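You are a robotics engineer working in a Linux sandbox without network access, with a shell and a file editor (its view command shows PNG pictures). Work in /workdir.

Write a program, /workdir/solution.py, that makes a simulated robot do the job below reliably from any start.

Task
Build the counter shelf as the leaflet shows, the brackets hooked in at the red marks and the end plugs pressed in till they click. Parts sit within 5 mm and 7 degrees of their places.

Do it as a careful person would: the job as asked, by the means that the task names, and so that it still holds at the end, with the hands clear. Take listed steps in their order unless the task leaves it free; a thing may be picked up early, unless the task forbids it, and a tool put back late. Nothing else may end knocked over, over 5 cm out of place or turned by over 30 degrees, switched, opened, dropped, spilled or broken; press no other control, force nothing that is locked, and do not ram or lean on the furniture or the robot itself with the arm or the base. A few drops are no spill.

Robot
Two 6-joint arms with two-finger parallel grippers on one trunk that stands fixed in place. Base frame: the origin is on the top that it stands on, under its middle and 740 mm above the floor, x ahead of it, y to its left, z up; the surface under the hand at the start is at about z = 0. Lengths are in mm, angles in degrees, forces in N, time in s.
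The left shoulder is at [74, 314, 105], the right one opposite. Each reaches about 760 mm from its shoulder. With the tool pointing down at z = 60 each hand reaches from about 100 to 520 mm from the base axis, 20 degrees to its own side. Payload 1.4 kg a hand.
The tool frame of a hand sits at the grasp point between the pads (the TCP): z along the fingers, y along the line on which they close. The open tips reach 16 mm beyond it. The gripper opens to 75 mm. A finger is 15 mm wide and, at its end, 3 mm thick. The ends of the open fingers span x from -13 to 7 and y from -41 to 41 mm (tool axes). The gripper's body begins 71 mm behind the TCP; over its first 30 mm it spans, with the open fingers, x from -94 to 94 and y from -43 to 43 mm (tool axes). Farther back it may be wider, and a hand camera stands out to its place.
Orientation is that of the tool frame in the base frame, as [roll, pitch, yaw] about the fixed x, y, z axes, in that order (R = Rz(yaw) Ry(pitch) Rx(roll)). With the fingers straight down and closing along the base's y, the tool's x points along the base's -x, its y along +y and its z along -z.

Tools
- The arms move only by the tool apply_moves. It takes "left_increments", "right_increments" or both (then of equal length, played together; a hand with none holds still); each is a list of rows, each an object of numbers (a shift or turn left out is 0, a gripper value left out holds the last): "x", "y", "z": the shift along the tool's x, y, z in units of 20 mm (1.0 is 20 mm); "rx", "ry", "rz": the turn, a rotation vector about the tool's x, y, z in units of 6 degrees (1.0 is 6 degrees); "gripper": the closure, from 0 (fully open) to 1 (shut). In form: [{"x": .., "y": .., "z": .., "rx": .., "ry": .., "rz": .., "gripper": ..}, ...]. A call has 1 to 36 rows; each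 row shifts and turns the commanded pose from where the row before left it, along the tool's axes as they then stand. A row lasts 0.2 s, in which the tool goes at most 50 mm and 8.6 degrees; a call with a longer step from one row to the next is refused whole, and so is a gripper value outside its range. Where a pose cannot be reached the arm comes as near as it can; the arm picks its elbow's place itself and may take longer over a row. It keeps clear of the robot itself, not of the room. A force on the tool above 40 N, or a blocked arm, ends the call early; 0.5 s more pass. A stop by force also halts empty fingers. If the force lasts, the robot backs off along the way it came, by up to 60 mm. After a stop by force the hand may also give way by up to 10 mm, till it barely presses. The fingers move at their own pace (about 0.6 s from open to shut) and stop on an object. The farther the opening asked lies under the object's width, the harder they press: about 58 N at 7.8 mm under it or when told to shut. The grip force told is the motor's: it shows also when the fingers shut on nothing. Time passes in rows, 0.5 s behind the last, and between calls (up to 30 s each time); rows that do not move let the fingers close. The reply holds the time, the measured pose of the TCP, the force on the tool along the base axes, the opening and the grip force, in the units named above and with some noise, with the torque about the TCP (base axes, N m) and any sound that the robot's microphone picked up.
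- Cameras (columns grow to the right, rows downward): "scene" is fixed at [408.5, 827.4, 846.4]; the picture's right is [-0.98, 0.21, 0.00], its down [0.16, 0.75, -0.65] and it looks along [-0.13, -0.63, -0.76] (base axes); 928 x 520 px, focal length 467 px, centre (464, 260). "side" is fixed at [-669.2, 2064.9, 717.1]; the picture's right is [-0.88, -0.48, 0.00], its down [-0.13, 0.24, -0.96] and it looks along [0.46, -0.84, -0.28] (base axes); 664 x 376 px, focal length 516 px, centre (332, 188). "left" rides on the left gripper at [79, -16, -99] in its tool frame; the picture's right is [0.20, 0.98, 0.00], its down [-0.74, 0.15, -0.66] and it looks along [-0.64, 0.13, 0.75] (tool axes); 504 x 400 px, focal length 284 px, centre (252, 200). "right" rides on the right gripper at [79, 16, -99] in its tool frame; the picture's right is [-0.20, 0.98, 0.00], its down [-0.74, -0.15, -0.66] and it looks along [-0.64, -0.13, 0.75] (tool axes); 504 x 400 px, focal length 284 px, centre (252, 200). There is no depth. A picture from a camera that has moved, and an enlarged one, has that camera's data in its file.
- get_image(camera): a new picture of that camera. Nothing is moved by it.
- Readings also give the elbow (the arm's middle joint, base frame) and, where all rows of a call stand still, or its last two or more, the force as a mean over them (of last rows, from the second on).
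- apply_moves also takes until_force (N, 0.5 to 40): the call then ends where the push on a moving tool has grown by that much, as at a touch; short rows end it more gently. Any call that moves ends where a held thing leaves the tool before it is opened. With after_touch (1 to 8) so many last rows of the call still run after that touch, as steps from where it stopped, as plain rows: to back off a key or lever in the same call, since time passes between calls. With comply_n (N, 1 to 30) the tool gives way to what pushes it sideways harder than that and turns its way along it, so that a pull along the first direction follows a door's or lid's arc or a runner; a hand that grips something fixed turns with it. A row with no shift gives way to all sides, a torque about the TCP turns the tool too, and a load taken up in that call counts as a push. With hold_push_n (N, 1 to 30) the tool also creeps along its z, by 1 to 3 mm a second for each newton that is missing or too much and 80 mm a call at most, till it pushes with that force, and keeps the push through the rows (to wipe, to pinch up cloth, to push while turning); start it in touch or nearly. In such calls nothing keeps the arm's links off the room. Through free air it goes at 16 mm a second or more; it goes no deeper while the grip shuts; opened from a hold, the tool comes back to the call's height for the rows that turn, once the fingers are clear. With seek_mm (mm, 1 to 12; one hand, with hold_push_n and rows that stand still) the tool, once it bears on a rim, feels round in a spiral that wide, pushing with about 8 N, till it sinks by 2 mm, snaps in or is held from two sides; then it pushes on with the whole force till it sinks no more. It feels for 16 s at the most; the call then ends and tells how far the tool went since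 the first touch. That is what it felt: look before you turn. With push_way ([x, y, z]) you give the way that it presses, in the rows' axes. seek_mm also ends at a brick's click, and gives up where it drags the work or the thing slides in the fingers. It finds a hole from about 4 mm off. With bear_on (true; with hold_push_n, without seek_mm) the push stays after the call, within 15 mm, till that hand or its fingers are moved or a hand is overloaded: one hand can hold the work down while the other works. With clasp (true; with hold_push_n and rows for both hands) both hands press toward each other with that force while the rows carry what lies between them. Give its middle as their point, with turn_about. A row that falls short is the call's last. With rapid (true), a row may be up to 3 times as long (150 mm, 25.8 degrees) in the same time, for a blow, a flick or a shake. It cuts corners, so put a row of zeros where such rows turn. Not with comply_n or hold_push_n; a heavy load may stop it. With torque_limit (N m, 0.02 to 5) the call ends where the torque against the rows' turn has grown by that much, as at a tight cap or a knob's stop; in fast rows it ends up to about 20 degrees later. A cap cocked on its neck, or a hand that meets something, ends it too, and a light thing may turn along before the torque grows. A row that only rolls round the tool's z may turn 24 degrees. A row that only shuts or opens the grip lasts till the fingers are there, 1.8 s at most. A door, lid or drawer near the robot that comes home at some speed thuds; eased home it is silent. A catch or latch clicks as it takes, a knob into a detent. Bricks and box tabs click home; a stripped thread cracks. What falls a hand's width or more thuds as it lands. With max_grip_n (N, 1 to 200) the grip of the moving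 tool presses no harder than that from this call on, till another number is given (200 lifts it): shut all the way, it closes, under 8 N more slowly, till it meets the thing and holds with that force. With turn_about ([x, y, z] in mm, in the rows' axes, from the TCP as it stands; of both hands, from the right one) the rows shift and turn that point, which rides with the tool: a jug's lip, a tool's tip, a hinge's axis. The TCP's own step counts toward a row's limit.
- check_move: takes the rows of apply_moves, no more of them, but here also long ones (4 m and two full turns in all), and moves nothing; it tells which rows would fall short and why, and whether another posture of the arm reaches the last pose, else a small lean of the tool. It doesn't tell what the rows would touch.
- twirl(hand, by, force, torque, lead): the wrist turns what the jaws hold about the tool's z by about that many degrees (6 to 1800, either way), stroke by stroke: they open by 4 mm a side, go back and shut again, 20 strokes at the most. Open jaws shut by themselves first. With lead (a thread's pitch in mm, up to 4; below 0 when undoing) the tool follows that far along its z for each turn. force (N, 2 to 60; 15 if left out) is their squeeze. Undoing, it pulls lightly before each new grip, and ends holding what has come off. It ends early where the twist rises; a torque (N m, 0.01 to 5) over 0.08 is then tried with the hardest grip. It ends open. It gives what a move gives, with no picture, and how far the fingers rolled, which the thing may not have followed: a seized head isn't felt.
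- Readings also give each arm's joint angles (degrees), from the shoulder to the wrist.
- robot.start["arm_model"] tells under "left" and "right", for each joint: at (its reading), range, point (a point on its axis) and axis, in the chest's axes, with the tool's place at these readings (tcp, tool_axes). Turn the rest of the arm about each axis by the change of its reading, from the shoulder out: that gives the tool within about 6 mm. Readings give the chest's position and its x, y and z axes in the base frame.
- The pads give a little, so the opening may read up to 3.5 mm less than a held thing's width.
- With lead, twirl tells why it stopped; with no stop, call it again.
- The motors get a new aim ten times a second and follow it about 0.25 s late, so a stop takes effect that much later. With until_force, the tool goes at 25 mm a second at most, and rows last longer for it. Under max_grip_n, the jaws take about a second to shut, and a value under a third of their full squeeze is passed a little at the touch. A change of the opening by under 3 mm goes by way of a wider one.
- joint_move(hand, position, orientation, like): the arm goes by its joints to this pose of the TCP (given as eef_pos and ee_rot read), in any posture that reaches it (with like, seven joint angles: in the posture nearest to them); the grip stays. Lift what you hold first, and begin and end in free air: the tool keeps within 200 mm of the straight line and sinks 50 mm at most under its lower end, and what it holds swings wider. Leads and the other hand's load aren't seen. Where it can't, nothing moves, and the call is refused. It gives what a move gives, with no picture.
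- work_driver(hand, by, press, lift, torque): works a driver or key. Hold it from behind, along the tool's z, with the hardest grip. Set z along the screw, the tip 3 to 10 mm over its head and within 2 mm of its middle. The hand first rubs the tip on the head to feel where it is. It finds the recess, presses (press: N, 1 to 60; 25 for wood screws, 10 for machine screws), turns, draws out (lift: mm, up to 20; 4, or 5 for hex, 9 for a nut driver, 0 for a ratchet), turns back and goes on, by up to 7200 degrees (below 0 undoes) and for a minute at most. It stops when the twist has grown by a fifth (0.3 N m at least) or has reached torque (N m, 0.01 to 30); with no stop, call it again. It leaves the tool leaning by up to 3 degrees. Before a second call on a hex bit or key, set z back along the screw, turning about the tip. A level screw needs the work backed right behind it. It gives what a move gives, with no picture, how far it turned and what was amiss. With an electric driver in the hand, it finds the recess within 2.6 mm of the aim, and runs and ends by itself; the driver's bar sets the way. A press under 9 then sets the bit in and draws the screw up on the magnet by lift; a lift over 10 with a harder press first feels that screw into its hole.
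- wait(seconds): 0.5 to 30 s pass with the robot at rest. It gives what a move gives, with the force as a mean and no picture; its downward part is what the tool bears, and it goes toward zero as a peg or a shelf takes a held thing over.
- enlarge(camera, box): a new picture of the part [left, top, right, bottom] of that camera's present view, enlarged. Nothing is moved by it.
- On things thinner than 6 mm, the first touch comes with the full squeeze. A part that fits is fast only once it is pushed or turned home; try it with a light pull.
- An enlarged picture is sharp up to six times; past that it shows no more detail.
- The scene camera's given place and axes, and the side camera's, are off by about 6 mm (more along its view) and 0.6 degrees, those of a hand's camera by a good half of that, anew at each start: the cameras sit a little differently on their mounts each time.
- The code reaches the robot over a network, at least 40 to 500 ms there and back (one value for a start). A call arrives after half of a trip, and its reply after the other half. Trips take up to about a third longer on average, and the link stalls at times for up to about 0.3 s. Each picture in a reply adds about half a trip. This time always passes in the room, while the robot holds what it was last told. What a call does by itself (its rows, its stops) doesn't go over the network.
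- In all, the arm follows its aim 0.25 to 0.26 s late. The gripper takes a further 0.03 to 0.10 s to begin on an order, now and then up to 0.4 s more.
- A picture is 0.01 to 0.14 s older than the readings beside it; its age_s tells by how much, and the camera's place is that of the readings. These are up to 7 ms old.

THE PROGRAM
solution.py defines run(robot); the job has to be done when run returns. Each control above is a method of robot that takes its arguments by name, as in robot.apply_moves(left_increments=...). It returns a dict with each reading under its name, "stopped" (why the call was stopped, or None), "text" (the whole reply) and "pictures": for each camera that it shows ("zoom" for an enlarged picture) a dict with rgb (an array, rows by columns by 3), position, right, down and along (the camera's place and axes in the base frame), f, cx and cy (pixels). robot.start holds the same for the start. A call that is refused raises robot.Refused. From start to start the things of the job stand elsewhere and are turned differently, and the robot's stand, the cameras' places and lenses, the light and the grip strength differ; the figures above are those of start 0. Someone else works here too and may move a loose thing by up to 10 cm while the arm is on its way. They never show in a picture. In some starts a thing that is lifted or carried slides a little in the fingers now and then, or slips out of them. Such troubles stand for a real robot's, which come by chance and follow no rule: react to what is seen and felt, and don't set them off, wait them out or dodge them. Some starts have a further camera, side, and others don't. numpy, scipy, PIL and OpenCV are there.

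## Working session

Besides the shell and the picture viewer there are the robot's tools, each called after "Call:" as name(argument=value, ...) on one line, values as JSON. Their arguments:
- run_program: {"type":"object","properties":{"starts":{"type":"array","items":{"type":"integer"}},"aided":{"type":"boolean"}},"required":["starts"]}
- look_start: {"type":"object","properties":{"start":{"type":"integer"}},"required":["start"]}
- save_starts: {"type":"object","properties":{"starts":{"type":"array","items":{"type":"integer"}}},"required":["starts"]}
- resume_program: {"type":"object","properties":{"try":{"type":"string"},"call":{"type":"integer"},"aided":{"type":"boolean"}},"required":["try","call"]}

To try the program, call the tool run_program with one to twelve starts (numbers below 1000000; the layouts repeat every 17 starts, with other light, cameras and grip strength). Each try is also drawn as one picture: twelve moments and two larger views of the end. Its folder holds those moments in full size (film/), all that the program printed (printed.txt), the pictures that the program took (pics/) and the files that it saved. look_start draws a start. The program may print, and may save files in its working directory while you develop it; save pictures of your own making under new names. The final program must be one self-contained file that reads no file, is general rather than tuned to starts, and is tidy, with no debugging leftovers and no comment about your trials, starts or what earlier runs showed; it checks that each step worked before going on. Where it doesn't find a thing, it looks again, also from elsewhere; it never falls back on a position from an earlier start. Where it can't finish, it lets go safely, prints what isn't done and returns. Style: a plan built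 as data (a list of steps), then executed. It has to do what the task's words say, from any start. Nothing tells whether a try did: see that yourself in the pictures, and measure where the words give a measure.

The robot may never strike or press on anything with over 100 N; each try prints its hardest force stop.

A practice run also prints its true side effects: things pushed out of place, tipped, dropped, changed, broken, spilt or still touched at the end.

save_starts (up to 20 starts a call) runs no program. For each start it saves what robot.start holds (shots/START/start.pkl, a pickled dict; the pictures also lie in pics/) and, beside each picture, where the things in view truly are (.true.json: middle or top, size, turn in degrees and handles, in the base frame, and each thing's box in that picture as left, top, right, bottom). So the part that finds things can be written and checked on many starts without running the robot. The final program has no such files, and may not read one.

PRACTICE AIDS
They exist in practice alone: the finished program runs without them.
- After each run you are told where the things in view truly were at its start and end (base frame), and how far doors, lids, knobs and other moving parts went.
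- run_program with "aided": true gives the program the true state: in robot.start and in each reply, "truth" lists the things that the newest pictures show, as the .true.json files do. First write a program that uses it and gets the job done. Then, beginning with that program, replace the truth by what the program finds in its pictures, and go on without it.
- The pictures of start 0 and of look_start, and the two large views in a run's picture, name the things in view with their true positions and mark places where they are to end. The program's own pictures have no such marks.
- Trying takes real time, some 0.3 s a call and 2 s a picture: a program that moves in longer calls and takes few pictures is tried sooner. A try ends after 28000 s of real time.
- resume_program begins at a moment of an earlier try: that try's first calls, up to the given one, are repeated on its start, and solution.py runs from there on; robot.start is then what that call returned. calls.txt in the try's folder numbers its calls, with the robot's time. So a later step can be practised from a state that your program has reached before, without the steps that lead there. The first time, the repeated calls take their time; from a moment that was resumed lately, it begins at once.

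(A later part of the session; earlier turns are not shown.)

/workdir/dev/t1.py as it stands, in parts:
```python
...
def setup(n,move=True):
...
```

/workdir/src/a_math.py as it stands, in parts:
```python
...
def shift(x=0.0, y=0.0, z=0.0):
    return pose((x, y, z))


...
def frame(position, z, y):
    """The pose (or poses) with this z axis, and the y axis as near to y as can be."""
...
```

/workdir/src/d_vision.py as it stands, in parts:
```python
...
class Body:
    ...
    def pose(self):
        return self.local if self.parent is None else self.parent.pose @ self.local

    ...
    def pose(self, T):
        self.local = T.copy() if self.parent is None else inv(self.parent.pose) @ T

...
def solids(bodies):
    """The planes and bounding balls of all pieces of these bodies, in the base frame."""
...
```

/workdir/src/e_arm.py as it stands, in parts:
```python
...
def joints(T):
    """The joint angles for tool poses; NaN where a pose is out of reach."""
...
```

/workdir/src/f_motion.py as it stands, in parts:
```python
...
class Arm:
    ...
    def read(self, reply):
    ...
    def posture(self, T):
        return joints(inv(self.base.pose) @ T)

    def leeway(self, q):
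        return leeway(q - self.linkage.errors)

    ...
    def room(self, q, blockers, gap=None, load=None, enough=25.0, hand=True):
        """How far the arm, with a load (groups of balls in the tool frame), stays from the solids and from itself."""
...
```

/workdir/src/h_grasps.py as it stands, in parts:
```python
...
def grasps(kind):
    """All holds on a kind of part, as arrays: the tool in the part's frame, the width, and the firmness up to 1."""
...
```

View /workdir/v/layouts.png

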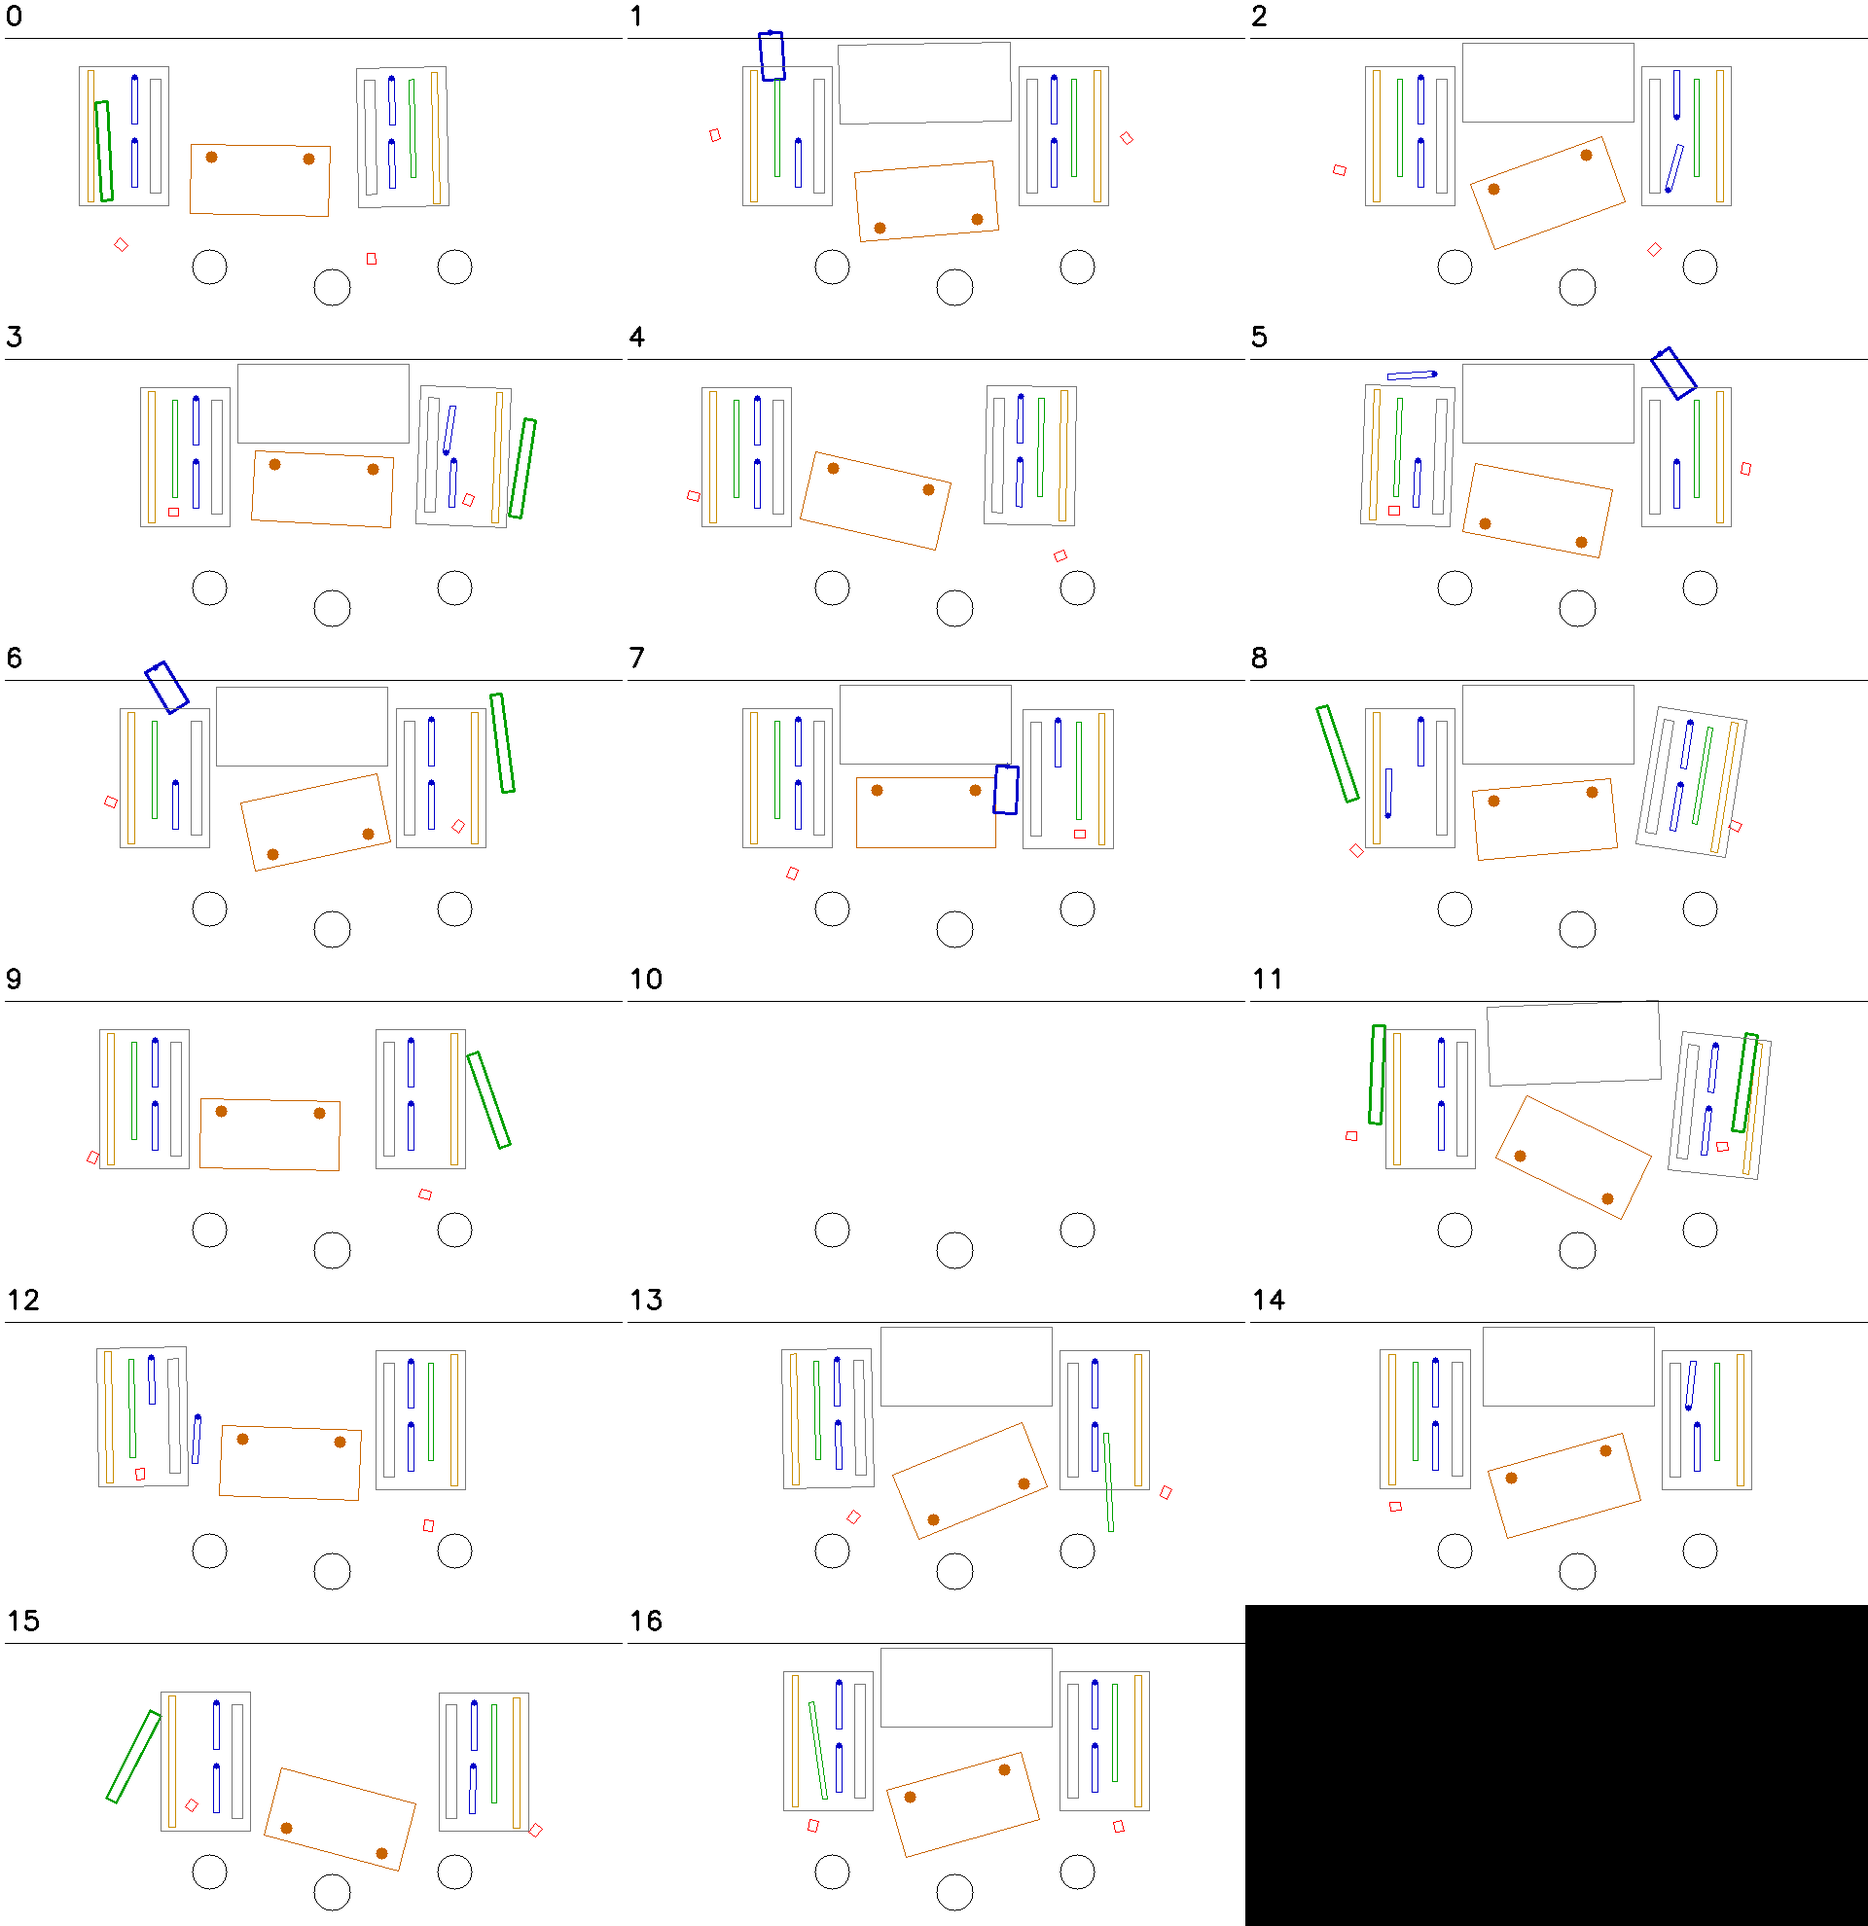

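View /workdir/start0/pics/000_scene.png

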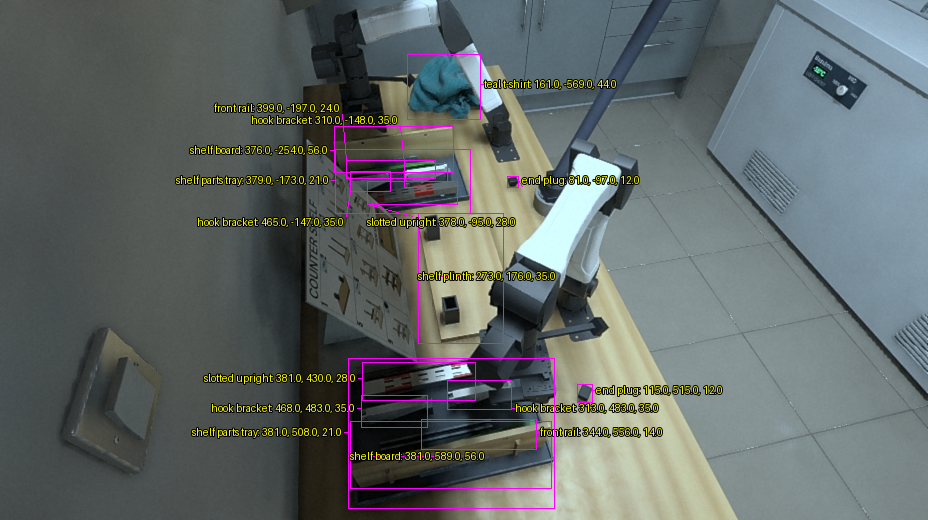

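```bash
cd /workdir && cat tab.py; python3 tab.py 0 5 | cut -c1-170; ls shots | tr '\n' ' '; cat dev/t7.py
```

```text
import json,glob,pickle,sys
for s in sorted(int(d.split('/')[1]) for d in glob.glob('shots/[0-9]*')):
    if len(sys.argv)>1 and str(s) not in sys.argv[1:]: continue
    try: st=pickle.load(open(f'shots/{s}/start.pkl','rb'))
    except Exception as e: continue
    th={}
    for f in glob.glob(f'shots/{s}/pics/*.true.json'):
        for t in json.load(open(f))['things']:
            th[(t['name'],tuple(t.get('centre',[0])))]=t
    p=st['pictures']['scene']
    print('==',s,list(st['pictures']),p['position'],p['along'],p['f'],p['rgb'].shape,st['left_eef_pos'],st['right_eef_pos'])
    for k in sorted(th):
        t=th[k]
        print('   ',t['name'],t.get('centre'),t.get('size'),t.get('yaw'),t.get('tilt'),t.get('foot_top_z'))
== 0 ['scene', 'right', 'left', 'side'] [408.5 827.4 846.4] [-0.1328 -0.6321 -0.7634] 466.8 (520, 928, 3) [222.2, 504.3, 119.5] [399.2, -292.8, 126.6]
    end plug [81.0, -97.0, 12.0] [26.0, 20.0, 24.0] 3.0 0 [0.0, 24.0]
    end plug [115.0, 515.0, 12.0] [26.0, 20.0, 24.0] -132.0 0 [0.0, 24.0]
    front rail [344.0, 556.0, 14.0] [240.0, 12.0, 28.0] -177.0 90 [8.0, 20.0]
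    front rail [399.0, -197.0, 24.0] [240.0, 12.0, 28.0] 1.0 0 [10.0, 38.0]
    hook bracket [310.0, -148.0, 35.0] [14.0, 115.0, 54.0] -89.0 0 [8.0, 62.0]
    hook bracket [313.0, 483.0, 35.0] [14.0, 115.0, 54.0] -90.0 0 [8.0, 62.0]
    hook bracket [465.0, -147.0, 35.0] [14.0, 115.0, 54.0] -89.0 0 [8.0, 62.0]
    hook bracket [468.0, 483.0, 35.0] [14.0, 115.0, 54.0] -90.0 0 [8.0, 62.0]
    shelf board [376.0, -254.0, 56.0] [320.0, 96.0, 16.0] 1.0 90 [8.0, 104.0]
    shelf board [381.0, 589.0, 56.0] [320.0, 96.0, 16.0] -180.0 90 [8.0, 104.0]
    shelf parts tray [379.0, -173.0, 21.0] [220.0, 340.0, 41.0] -89.0 0 [0.0, 41.0]
    shelf parts tray [381.0, 508.0, 21.0] [220.0, 340.0, 41.0] -90.0 0 [0.0, 41.0]
    shelf plinth [273.0, 176.0, 35.0] [340.0, 170.0, 69.0] -91.0 0 [0.0, 69.0]
    slotted upright [378.0, -95.0, 28.0] [26.0, 20.0, 280.0] -89.0 90 [18.0, 38.0]
    slotted upright [381.0, 430.0, 28.0] [26.0, 20.0, 280.0] -90.0 90 [18.0, 38.0]
    teal t-shirt [161.0, -569.0, 44.0] None None None None
== 5 ['scene', 'right', 'left', 'side'] [ -114.4 -1101.6  1387.6] [ 0.2606  0.639  -0.7238] 714.3 (520, 928, 3) [398.8, 293.0, 116.0] [399.8, -292.7, 122.9]
    counter shelf leaflet [511.0, 70.0, 133.0] [420.0, 193.0, 265.0] -90.0 0 [0.0, 265.0]
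    end plug [250.0, 447.0, 20.0] [26.0, 20.0, 24.0] -92.0 0 [8.0, 32.0]
    end plug [353.0, -413.0, 12.0] [26.0, 20.0, 24.0] 166.0 0 [0.0, 24.0]
    front rail [401.0, -293.0, 24.0] [240.0, 12.0, 28.0] 0.0 0 [10.0, 38.0]
    front rail [405.0, 438.0, 24.0] [240.0, 12.0, 28.0] -2.0 0 [10.0, 38.0]
    hook bracket [313.0, -243.0, 35.0] [14.0, 115.0, 54.0] -90.0 0 [8.0, 62.0]
    hook bracket [315.0, 391.0, 35.0] [14.0, 115.0, 54.0] -92.0 0 [8.0, 62.0]
    hook bracket [581.0, 406.0, 13.0] [14.0, 115.0, 54.0] -177.0 20 [-32.0, 58.0]
    hook bracket [586.0, -236.0, 7.0] [14.0, 115.0, 54.0] 7.0 90 [0.0, 14.0]
    shelf board [381.0, -350.0, 56.0] [320.0, 96.0, 16.0] 0.0 90 [8.0, 104.0]
    shelf board [387.0, 495.0, 56.0] [320.0, 96.0, 16.0] 178.0 90 [8.0, 104.0]
    shelf parts tray [381.0, -268.0, 21.0] [220.0, 340.0, 41.0] -90.0 0 [0.0, 41.0]
    shelf parts tray [384.0, 414.0, 21.0] [220.0, 340.0, 41.0] -92.0 0 [0.0, 41.0]
    shelf plinth [250.0, 97.0, 35.0] [340.0, 170.0, 69.0] 79.0 0 [0.0, 69.0]
    slotted upright [381.0, -190.0, 28.0] [26.0, 20.0, 280.0] -90.0 90 [18.0, 38.0]
    slotted upright [382.0, 336.0, 28.0] [26.0, 20.0, 280.0] -92.0 90 [18.0, 38.0]
0 1 11 12 13 14 15 16 2 3 4 5 6 7 8 9 truth0.json truth1.json truth11.json truth12.json truth13.json truth14.json truth15.json truth16.json truth2.json truth3.json truth4.json truth5.json truth6.json truth7.json truth8.json truth9.json exec(open('/workdir/dev/t1.py').read().split("if __name")[0])
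for n in sys.argv[1:]:
    W,built=setup(int(n));out=f'{n:3}'
    for b in W.things:
        if b.name in('plug','bracket','rail'):
            e=[pick_ease(a,grasps(b.name),b) for a in W.arms]
            if max(x.max() for x in e)<.6 or b.name=='plug': out+=f' {b.name[:2]}{b.middle.round().astype(int)}'+'/'.join(f'{(x>0).sum()},{x.max():.1f}' for x in e)
    out+='\n     '
    for step in PLAN:
        sup=[built[k] for k in step.on];place=site(step,sup)
        e=[place_ease(a,grasps(step.kind),step.kind,place).max(0) for a in W.arms];out+=f' {step.kind[:2]}'+'/'.join(f'{(x>0).sum()},{x.max():.1f}'.replace('0.','.') for x in e)
        part=([b for b in W.things if b.name==step.kind and b not in built.values()] or [W.add(step.kind,place,(1,1))])[0];part.pose=place;built[step.name]=part
    print(out)
```

```bash
cd /workdir && export OMP_NUM_THREADS=1 && cat > dev/t9.py <<'E'
exec(open('/workdir/dev/lib.py').read())
for z in (310,270):
  for cam in (1,-1,0):
    out=''
    for r in range(240,520,30):
        ok=[]
        for p in range(-10,95,5):
            d=np.array([np.cos(np.radians(p)),0,-np.sin(np.radians(p))])
            T=frame(np.array([r,0,z-105.]),d,(0,cam,0) if cam else (0,0,1))@shift(z=-6)
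            if leeway(joints(T))>2.5 and leeway(joints(shift(z=15)@T))>2.5 and leeway(joints(T@shift(z=-34)))>2.5: ok.append(p)
        out+=f' {r}:{(min(ok),max(ok)) if ok else None}'
    print(z,cam,T[:3,0],out)
E
python3 dev/t9.py; python3 tab.py 1 3 6 7 8 9 11 12 13 15 16 2 14| grep -E "==|bracket|rail" | grep -vE "bracket.* 35.0\].* 0 \[8.0, 62|rail.*24.0\].* 0 \[10" | cut -c1-100
```

```text
310 1 [-1.  0. -0.]  240:(35, 45) 270:(20, 45) 300:(-5, 50) 330:(-10, 50) 360:(-10, 50) 390:(-10, 45) 420:(-10, 45) 450:(-10, 45) 480:(-10, 40) 510:(-10, 35)
310 -1 [1. 0. 0.]  240:None 270:None 300:None 330:None 360:None 390:None 420:None 450:None 480:None 510:None
310 0 [0. 0. 0.]  240:(40, 45) 270:(25, 50) 300:(-10, 50) 330:(-10, 50) 360:(-10, 55) 390:(-10, 50) 420:(-10, 50) 450:(-10, 50) 480:(-10, 50) 510:(-10, 45)
270 1 [-1.  0. -0.]  240:(35, 55) 270:(20, 55) 300:(-5, 55) 330:(-10, 55) 360:(-10, 55) 390:(-10, 55) 420:(-10, 55) 450:(-10, 50) 480:(-10, 45) 510:(-10, 40)
270 -1 [1. 0. 0.]  240:None 270:None 300:None 330:None 360:None 390:None 420:None 450:None 480:None 510:None
270 0 [0. 0. 0.]  240:(40, 55) 270:(25, 55) 300:(-5, 60) 330:(-5, 60) 360:(-10, 60) 390:(-10, 60) 420:(-10, 60) 450:(-10, 55) 480:(-10, 55) 510:(-10, 50)
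== 1 ['scene', 'right', 'left', 'side'] [-50.8 662.4 912.6] [ 0.3751 -0.4871 -0.7887] 602.8 (520, 92
    hook bracket [576.0, 446.0, 7.0] [14.0, 115.0, 54.0] -23.0 90 [0.0, 14.0]
== 2 ['scene', 'right', 'left', 'side'] [-121.1  718.4  884.7] [ 0.3971 -0.5226 -0.7545] 587.4 (520,
    hook bracket [303.0, -238.0, 33.0] [14.0, 115.0, 54.0] 74.0 4 [3.0, 64.0]
    hook bracket [484.0, -243.0, 21.0] [14.0, 115.0, 54.0] 90.0 20 [-24.0, 66.0]
== 3 ['scene', 'right', 'left', 'side'] [-227.7 -608.2  768.8] [ 0.5467  0.4793 -0.6866] 686.5 (520,
    front rail [354.0, -467.0, 6.0] [240.0, 12.0, 28.0] 171.0 90 [0.0, 12.0]
    hook bracket [449.0, -288.0, 32.0] [14.0, 115.0, 54.0] 82.0 5 [-1.0, 64.0]
== 6 ['scene', 'right', 'left', 'side'] [-489.8  906.1  908.2] [ 0.5829 -0.5693 -0.5798] 714.3 (520,
    front rail [467.0, -417.0, 6.0] [240.0, 12.0, 28.0] -173.0 90 [0.0, 12.0]
    hook bracket [603.0, 403.0, 7.0] [14.0, 115.0, 54.0] 4.0 90 [0.0, 14.0]
== 7 ['scene', 'right', 'left', 'side'] [-76.2 563.6 899.8] [ 0.3857 -0.443  -0.8093] 578.0 (520, 92
    hook bracket [353.0, -127.0, 7.0] [14.0, 115.0, 54.0] -30.0 90 [0.0, 14.0]
== 8 ['scene', 'right', 'left', 'side'] [-160.4 -814.6 1058.8] [ 0.3861  0.5942 -0.7056] 714.3 (520,
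    front rail [441.0, 586.0, 6.0] [240.0, 12.0, 28.0] 18.0 90 [0.0, 12.0]
    hook bracket [346.0, 461.0, 21.0] [14.0, 115.0, 54.0] 89.0 20 [-24.0, 66.0]
== 9 ['scene', 'right', 'left', 'side'] [-221.7 -961.8  919. ] [ 0.4219  0.6902 -0.5879] 714.3 (520,
    front rail [378.0, -384.0, 6.0] [240.0, 12.0, 28.0] -161.0 90 [0.0, 12.0]
== 11 ['scene', 'right', 'left', 'side'] [ -95.1  544.  1011.1] [ 0.3622 -0.4398 -0.8218] 511.7 (520
    front rail [421.0, -410.0, 19.0] [240.0, 12.0, 28.0] 172.0 90 [8.0, 30.0]
    front rail [441.0, 489.0, 6.0] [240.0, 12.0, 28.0] 178.0 90 [0.0, 12.0]
== 12 ['scene', 'right', 'left', 'side'] [ 407.4 1002.1 1140.5] [-0.0919 -0.6389 -0.7638] 683.4 (520
    hook bracket [333.0, 331.0, 13.0] [14.0, 115.0, 54.0] -94.0 20 [-32.0, 58.0]
== 13 ['scene', 'right', 'left', 'side'] [-248.7 -659.3  772.6] [ 0.5244  0.4884 -0.6974] 669.9 (520
    front rail [229.0, -377.0, 23.0] [240.0, 12.0, 28.0] -177.0 0 [8.0, 38.0]
== 14 ['scene', 'right', 'left', 'side'] [-25.8 487.9 986.9] [ 0.3111 -0.376  -0.8728] 543.6 (520, 9
    hook bracket [468.0, -279.0, 36.0] [14.0, 115.0, 54.0] 84.0 1 [8.0, 64.0]
== 15 ['scene', 'right', 'left', 'side'] [-349.9  571.3  818.4] [ 0.5572 -0.4971 -0.6652] 587.5 (520
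    front rail [342.0, 485.0, 6.0] [240.0, 12.0, 28.0] 153.0 90 [0.0, 12.0]
== 16 ['scene', 'right', 'left', 'side'] [-244.8 -617.1 1248.5] [ 0.399   0.3505 -0.8473] 714.3 (520
```

```bash
cd /workdir && export OMP_NUM_THREADS=1 && cat > dev/t10.py <<'E'
exec(open('/workdir/dev/t1.py').read().split("if __name")[0])
W,built=setup(9)
b=[b for b in W.things if b.name=='rail' and b.odd][0];print(b.pose)
H=grasps('rail');G=b.pose@H.pose;down=G[:,2,2]<-.8;print(len(G),down.sum(),np.unique(H.width[down]),np.unique(G[down,2,3].round()))
a=W.arms[1];q=a.posture(G[down]);ok=a.leeway(q)>2.5;print(ok.sum())
for t in [W.room]+W.things:
    r=a.room(q[ok],solids([t]),42)
    if r.min()<3: print(t.name,np.sort(r)[::-1][:5])
E
python3 dev/t10.py
```

```text
Traceback (most recent call last):
  File "/workdir/dev/t10.py", line 3, in <module>
    b=[b for b in W.things if b.name=='rail' and b.odd][0];print(b.pose)
                                                 ^^^^^
AttributeError: 'Body' object has no attribute 'odd'
```

```bash
cd /workdir && export OMP_NUM_THREADS=1 && sed -i "s/and b.odd\]\[0\]/and b.middle[2]<10][0]/" dev/t10.py && python3 dev/t10.py
```

```text
[[  -0.95    0.     -0.33  379.95]
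 [  -0.33   -0.      0.95 -389.67]
 [   0.      1.      0.      6.  ]
 [   0.      0.      0.      1.  ]]
1302 330 [20] [ 3.  4.  5.  6. 11. 12. 17. 18. 19. 20.]
146
room [5.75 5.75 5.75 5.75 5.75]
board [25. 25. 25. 25. 25.]
right tray [25. 25. 25. 25. 25.]
```

```bash
cd /workdir && export OMP_NUM_THREADS=1 && python3 dev/t7.py 9 3 6 8 11 15 0 | cut -c1-260; python3 dev/t1.py 9 3
```

```text
9   pl[238 584  12]30,0.7/0,0.0 pl[ 148 -229   12]66,1.0/8,0.6
      up26,1.0/33,1.0 up31,1.0/40,1.0 br78,1.0/63,1.0 br153,1.0/123,1.0 bo20,.9/57,1.0 ra122,.8/82,.8 br97,1.0/0,.0 br90,1.0/96,1.0 bo80,1.0/108,1.0 ra0,.0/34,.8 pl64,.9/0,.0 pl52,.8/118,.9
3   pl[246 387  20]51,0.9/0,0.0 pl[ 276 -335   20]0,0.0/16,0.8
      up46,1.0/40,1.0 up26,1.0/45,1.0 br94,1.0/147,1.0 br151,1.0/94,1.0 bo51,1.0/47,1.0 ra98,.8/98,.8 br92,1.0/41,1.0 br48,1.0/92,1.0 bo95,1.0/89,1.0 ra26,.8/26,.8 pl64,.9/0,.0 pl0,.0/64,.9
6   br[603 403   7]0,0.0/0,0.0 pl[322 540  12]50,1.0/0,0.0 pl[ 264 -310   20]3,0.4/27,0.7
      up36,1.0/38,1.0 up29,1.0/49,1.0 br90,1.0/131,1.0 br157,1.0/108,1.0 bo37,1.0/52,1.0 ra106,.8/92,.8 br92,1.0/26,.9 br71,1.0/94,1.0 bo84,1.0/96,1.0 ra20,.7/26,.8 pl64,.9/0,.0 pl24,.7/80,.9
8   br[346 461  21]0,0.0/0,0.0 pl[203 539  12]98,1.0/0,0.0 pl[ 264 -387   14]0,0.0/64,0.9
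      up36,1.0/38,1.0 up27,1.0/48,1.0 br96,1.0/137,1.0 br156,1.0/109,1.0 bo36,1.0/51,1.0 ra104,.8/94,.8 br93,1.0/27,.9 br62,1.0/92,1.0 bo79,1.0/88,1.0 ra20,.8/26,.8 pl64,.9/0,.0 pl18,.6/70,.9
11  ra[441 489   6]2,0.5/0,0.0 ra[ 421 -410   19]0,0.0/0,0.0 pl[291 552  12]146,1.0/0,0.0 pl[ 265 -356   20]0,0.0/53,0.8
      up46,1.0/40,1.0 up25,1.0/48,1.0 br102,1.0/150,1.0 br156,1.0/102,1.0 bo45,1.0/45,1.0 ra100,.8/100,.8 br95,1.0/37,1.0 br42,1.0/92,1.0 bo80,1.0/82,1.0 ra26,.8/26,.8 pl64,.9/0,.0 pl0,.0/64,.9
15  pl[224 343  20]17,0.7/0,0.0 pl[ 163 -499   12]0,0.0/83,1.0
      up42,1.0/46,1.0 up31,1.0/44,1.0 br143,1.0/150,1.0 br154,1.0/145,1.0 bo11,.8/9,.8 ra106,.8/106,.8 br50,1.0/8,.8 br9,.8/48,1.0 bo48,1.0/41,1.0 ra30,.8/30,.8 pl64,.9/24,.9 pl24,.9/64,.9
0   ra[344 556  14]0,0.0/0,0.0 pl[115 515  12]219,1.0/0,0.0 pl[ 81 -97  12]204,1.0/169,1.0
      up24,1.0/25,1.0 up32,1.0/41,1.0 br62,1.0/0,.0 br137,1.0/142,1.0 bo11,.8/63,1.0 ra114,.8/66,.8 br62,1.0/3,.8 br92,1.0/88,1.0 bo69,1.0/111,1.0 ra0,.0/28,.8 pl76,.9/0,.0 pl64,.9/156,.9
9   up:R   up:L   br:L   br:R   bo:L   ra:L   br:L   br:R   bo:RLR ra:RLR pl:LRL pl:LRL 16
3   up:R   up:L   br:L   br:R   bo:L   ra:L   br:L   br:RL  bo:RLR ra:RL  pl:L   pl:--- 8
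```

```bash
cd /workdir && cat dev/mont.py; ls runs/*/o/001r.jpg; grep -h "rest\|pic[1-6] " runs/021_start24/log.txt | head -12; python3 dev/mont.py 2 0 1 runs/021_start24/o/00[1-4]r.jpg
```

```text
import sys
from PIL import Image, ImageDraw
def mont(out,files,cols=3,rot=0,scale=1.0):
    ims=[Image.open(f).convert('RGB').rotate(rot,expand=True) for f in files]
    ims=[i.resize((int(i.width*scale),int(i.height*scale)),Image.LANCZOS) for i in ims]
    w=max(i.width for i in ims);h=max(i.height for i in ims)
    M=Image.new('RGB',(w*min(cols,len(ims)),h*((len(ims)+cols-1)//cols)))
    for k,(i,f) in enumerate(zip(ims,files)):
        ImageDraw.Draw(i).text((2,2),f.split('/')[-1],fill=(255,255,0))
        M.paste(i,((k%cols)*w,(k//cols)*h))
    M.save(out)
if __name__=='__main__':
    mont('/workdir/v/m.png',sys.argv[4:],int(sys.argv[1]),int(sys.argv[2]),float(sys.argv[3]))
runs/019_start7/o/001r.jpg
runs/020_start7/o/001r.jpgTraceback (most recent call last):
  File "/workdir/dev/mont.py", line 13, in <module>
    mont('/workdir/v/m.png',sys.argv[4:],int(sys.argv[1]),int(sys.argv[2]),float(sys.argv[3]))
    ~~~~^^^^^^^^^^^^^^^^^^^^^^^^^^^^^^^^^^^^^^^^^^^^^^^^^^^^^^^^^^^^^^^^^^^^^^^^^^^^^^^^^^^^^^
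  File "/workdir/dev/mont.py", line 4, in mont
    ims=[Image.open(f).convert('RGB').rotate(rot,expand=True) for f in files]
         ~~~~~~~~~~^^^
    fp = builtins.open(filename, "rb")
FileNotFoundError: [Errno 2] No such file or directory: 'runs/021_start24/o/00[1-4]r.jpg'
```

View /workdir/v/m.png

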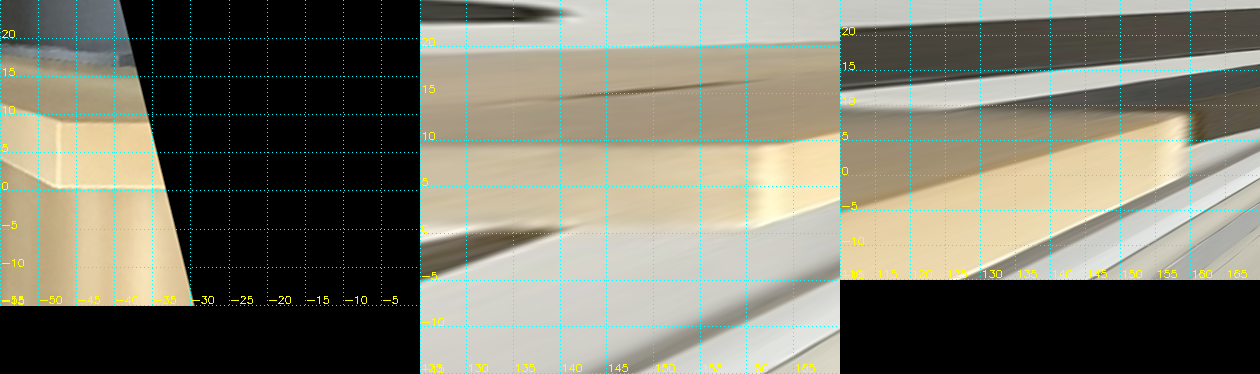

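```bash
cd /workdir && grep -h "rest\|pic[1-6] " runs/020_start7/log.txt | head -12; python3 dev/mont.py 2 0 1 runs/020_start7/o/00[1-4]r.jpg
```

```text
    2 c4   pic1 left 0.5s pli1.0 upr0.8 bra0.6 bra0.8 rai0.9 lef0.7 boa0.9
    8 c7 rest [-0.4 0.1 -0.1 -0.2 0.8 0.3] [269.2 417.3 371.4]
    8 c8   pic2 left 0.0s 
   10 c12   pic3 right 0.5s upr0.8 bra0.8 bra0.8 rai0.9 rig0.6 boa1.0
   16 c15 rest [-0.3 0.1 -0.3 0.2 -0.2 -0.1] [258.3 -419.3 370.8]
   16 c16   pic4 right 0.0s 
   16 c17   pic5 scene 1.0s pli0.5 upr0.6 bra0.7 bra0.7 boa0.9 rai0.9 upr0.6 bra0.7 bra0.7 boa0.8 rai0.8 plu0.8 plu0.7 rig0.6 lef0.6
   22 c21   pic6 right 0.5s pli0.6 *upr0.8 bra0.6 bra0.9 boa0.7 rai1.0 rig0.7
```

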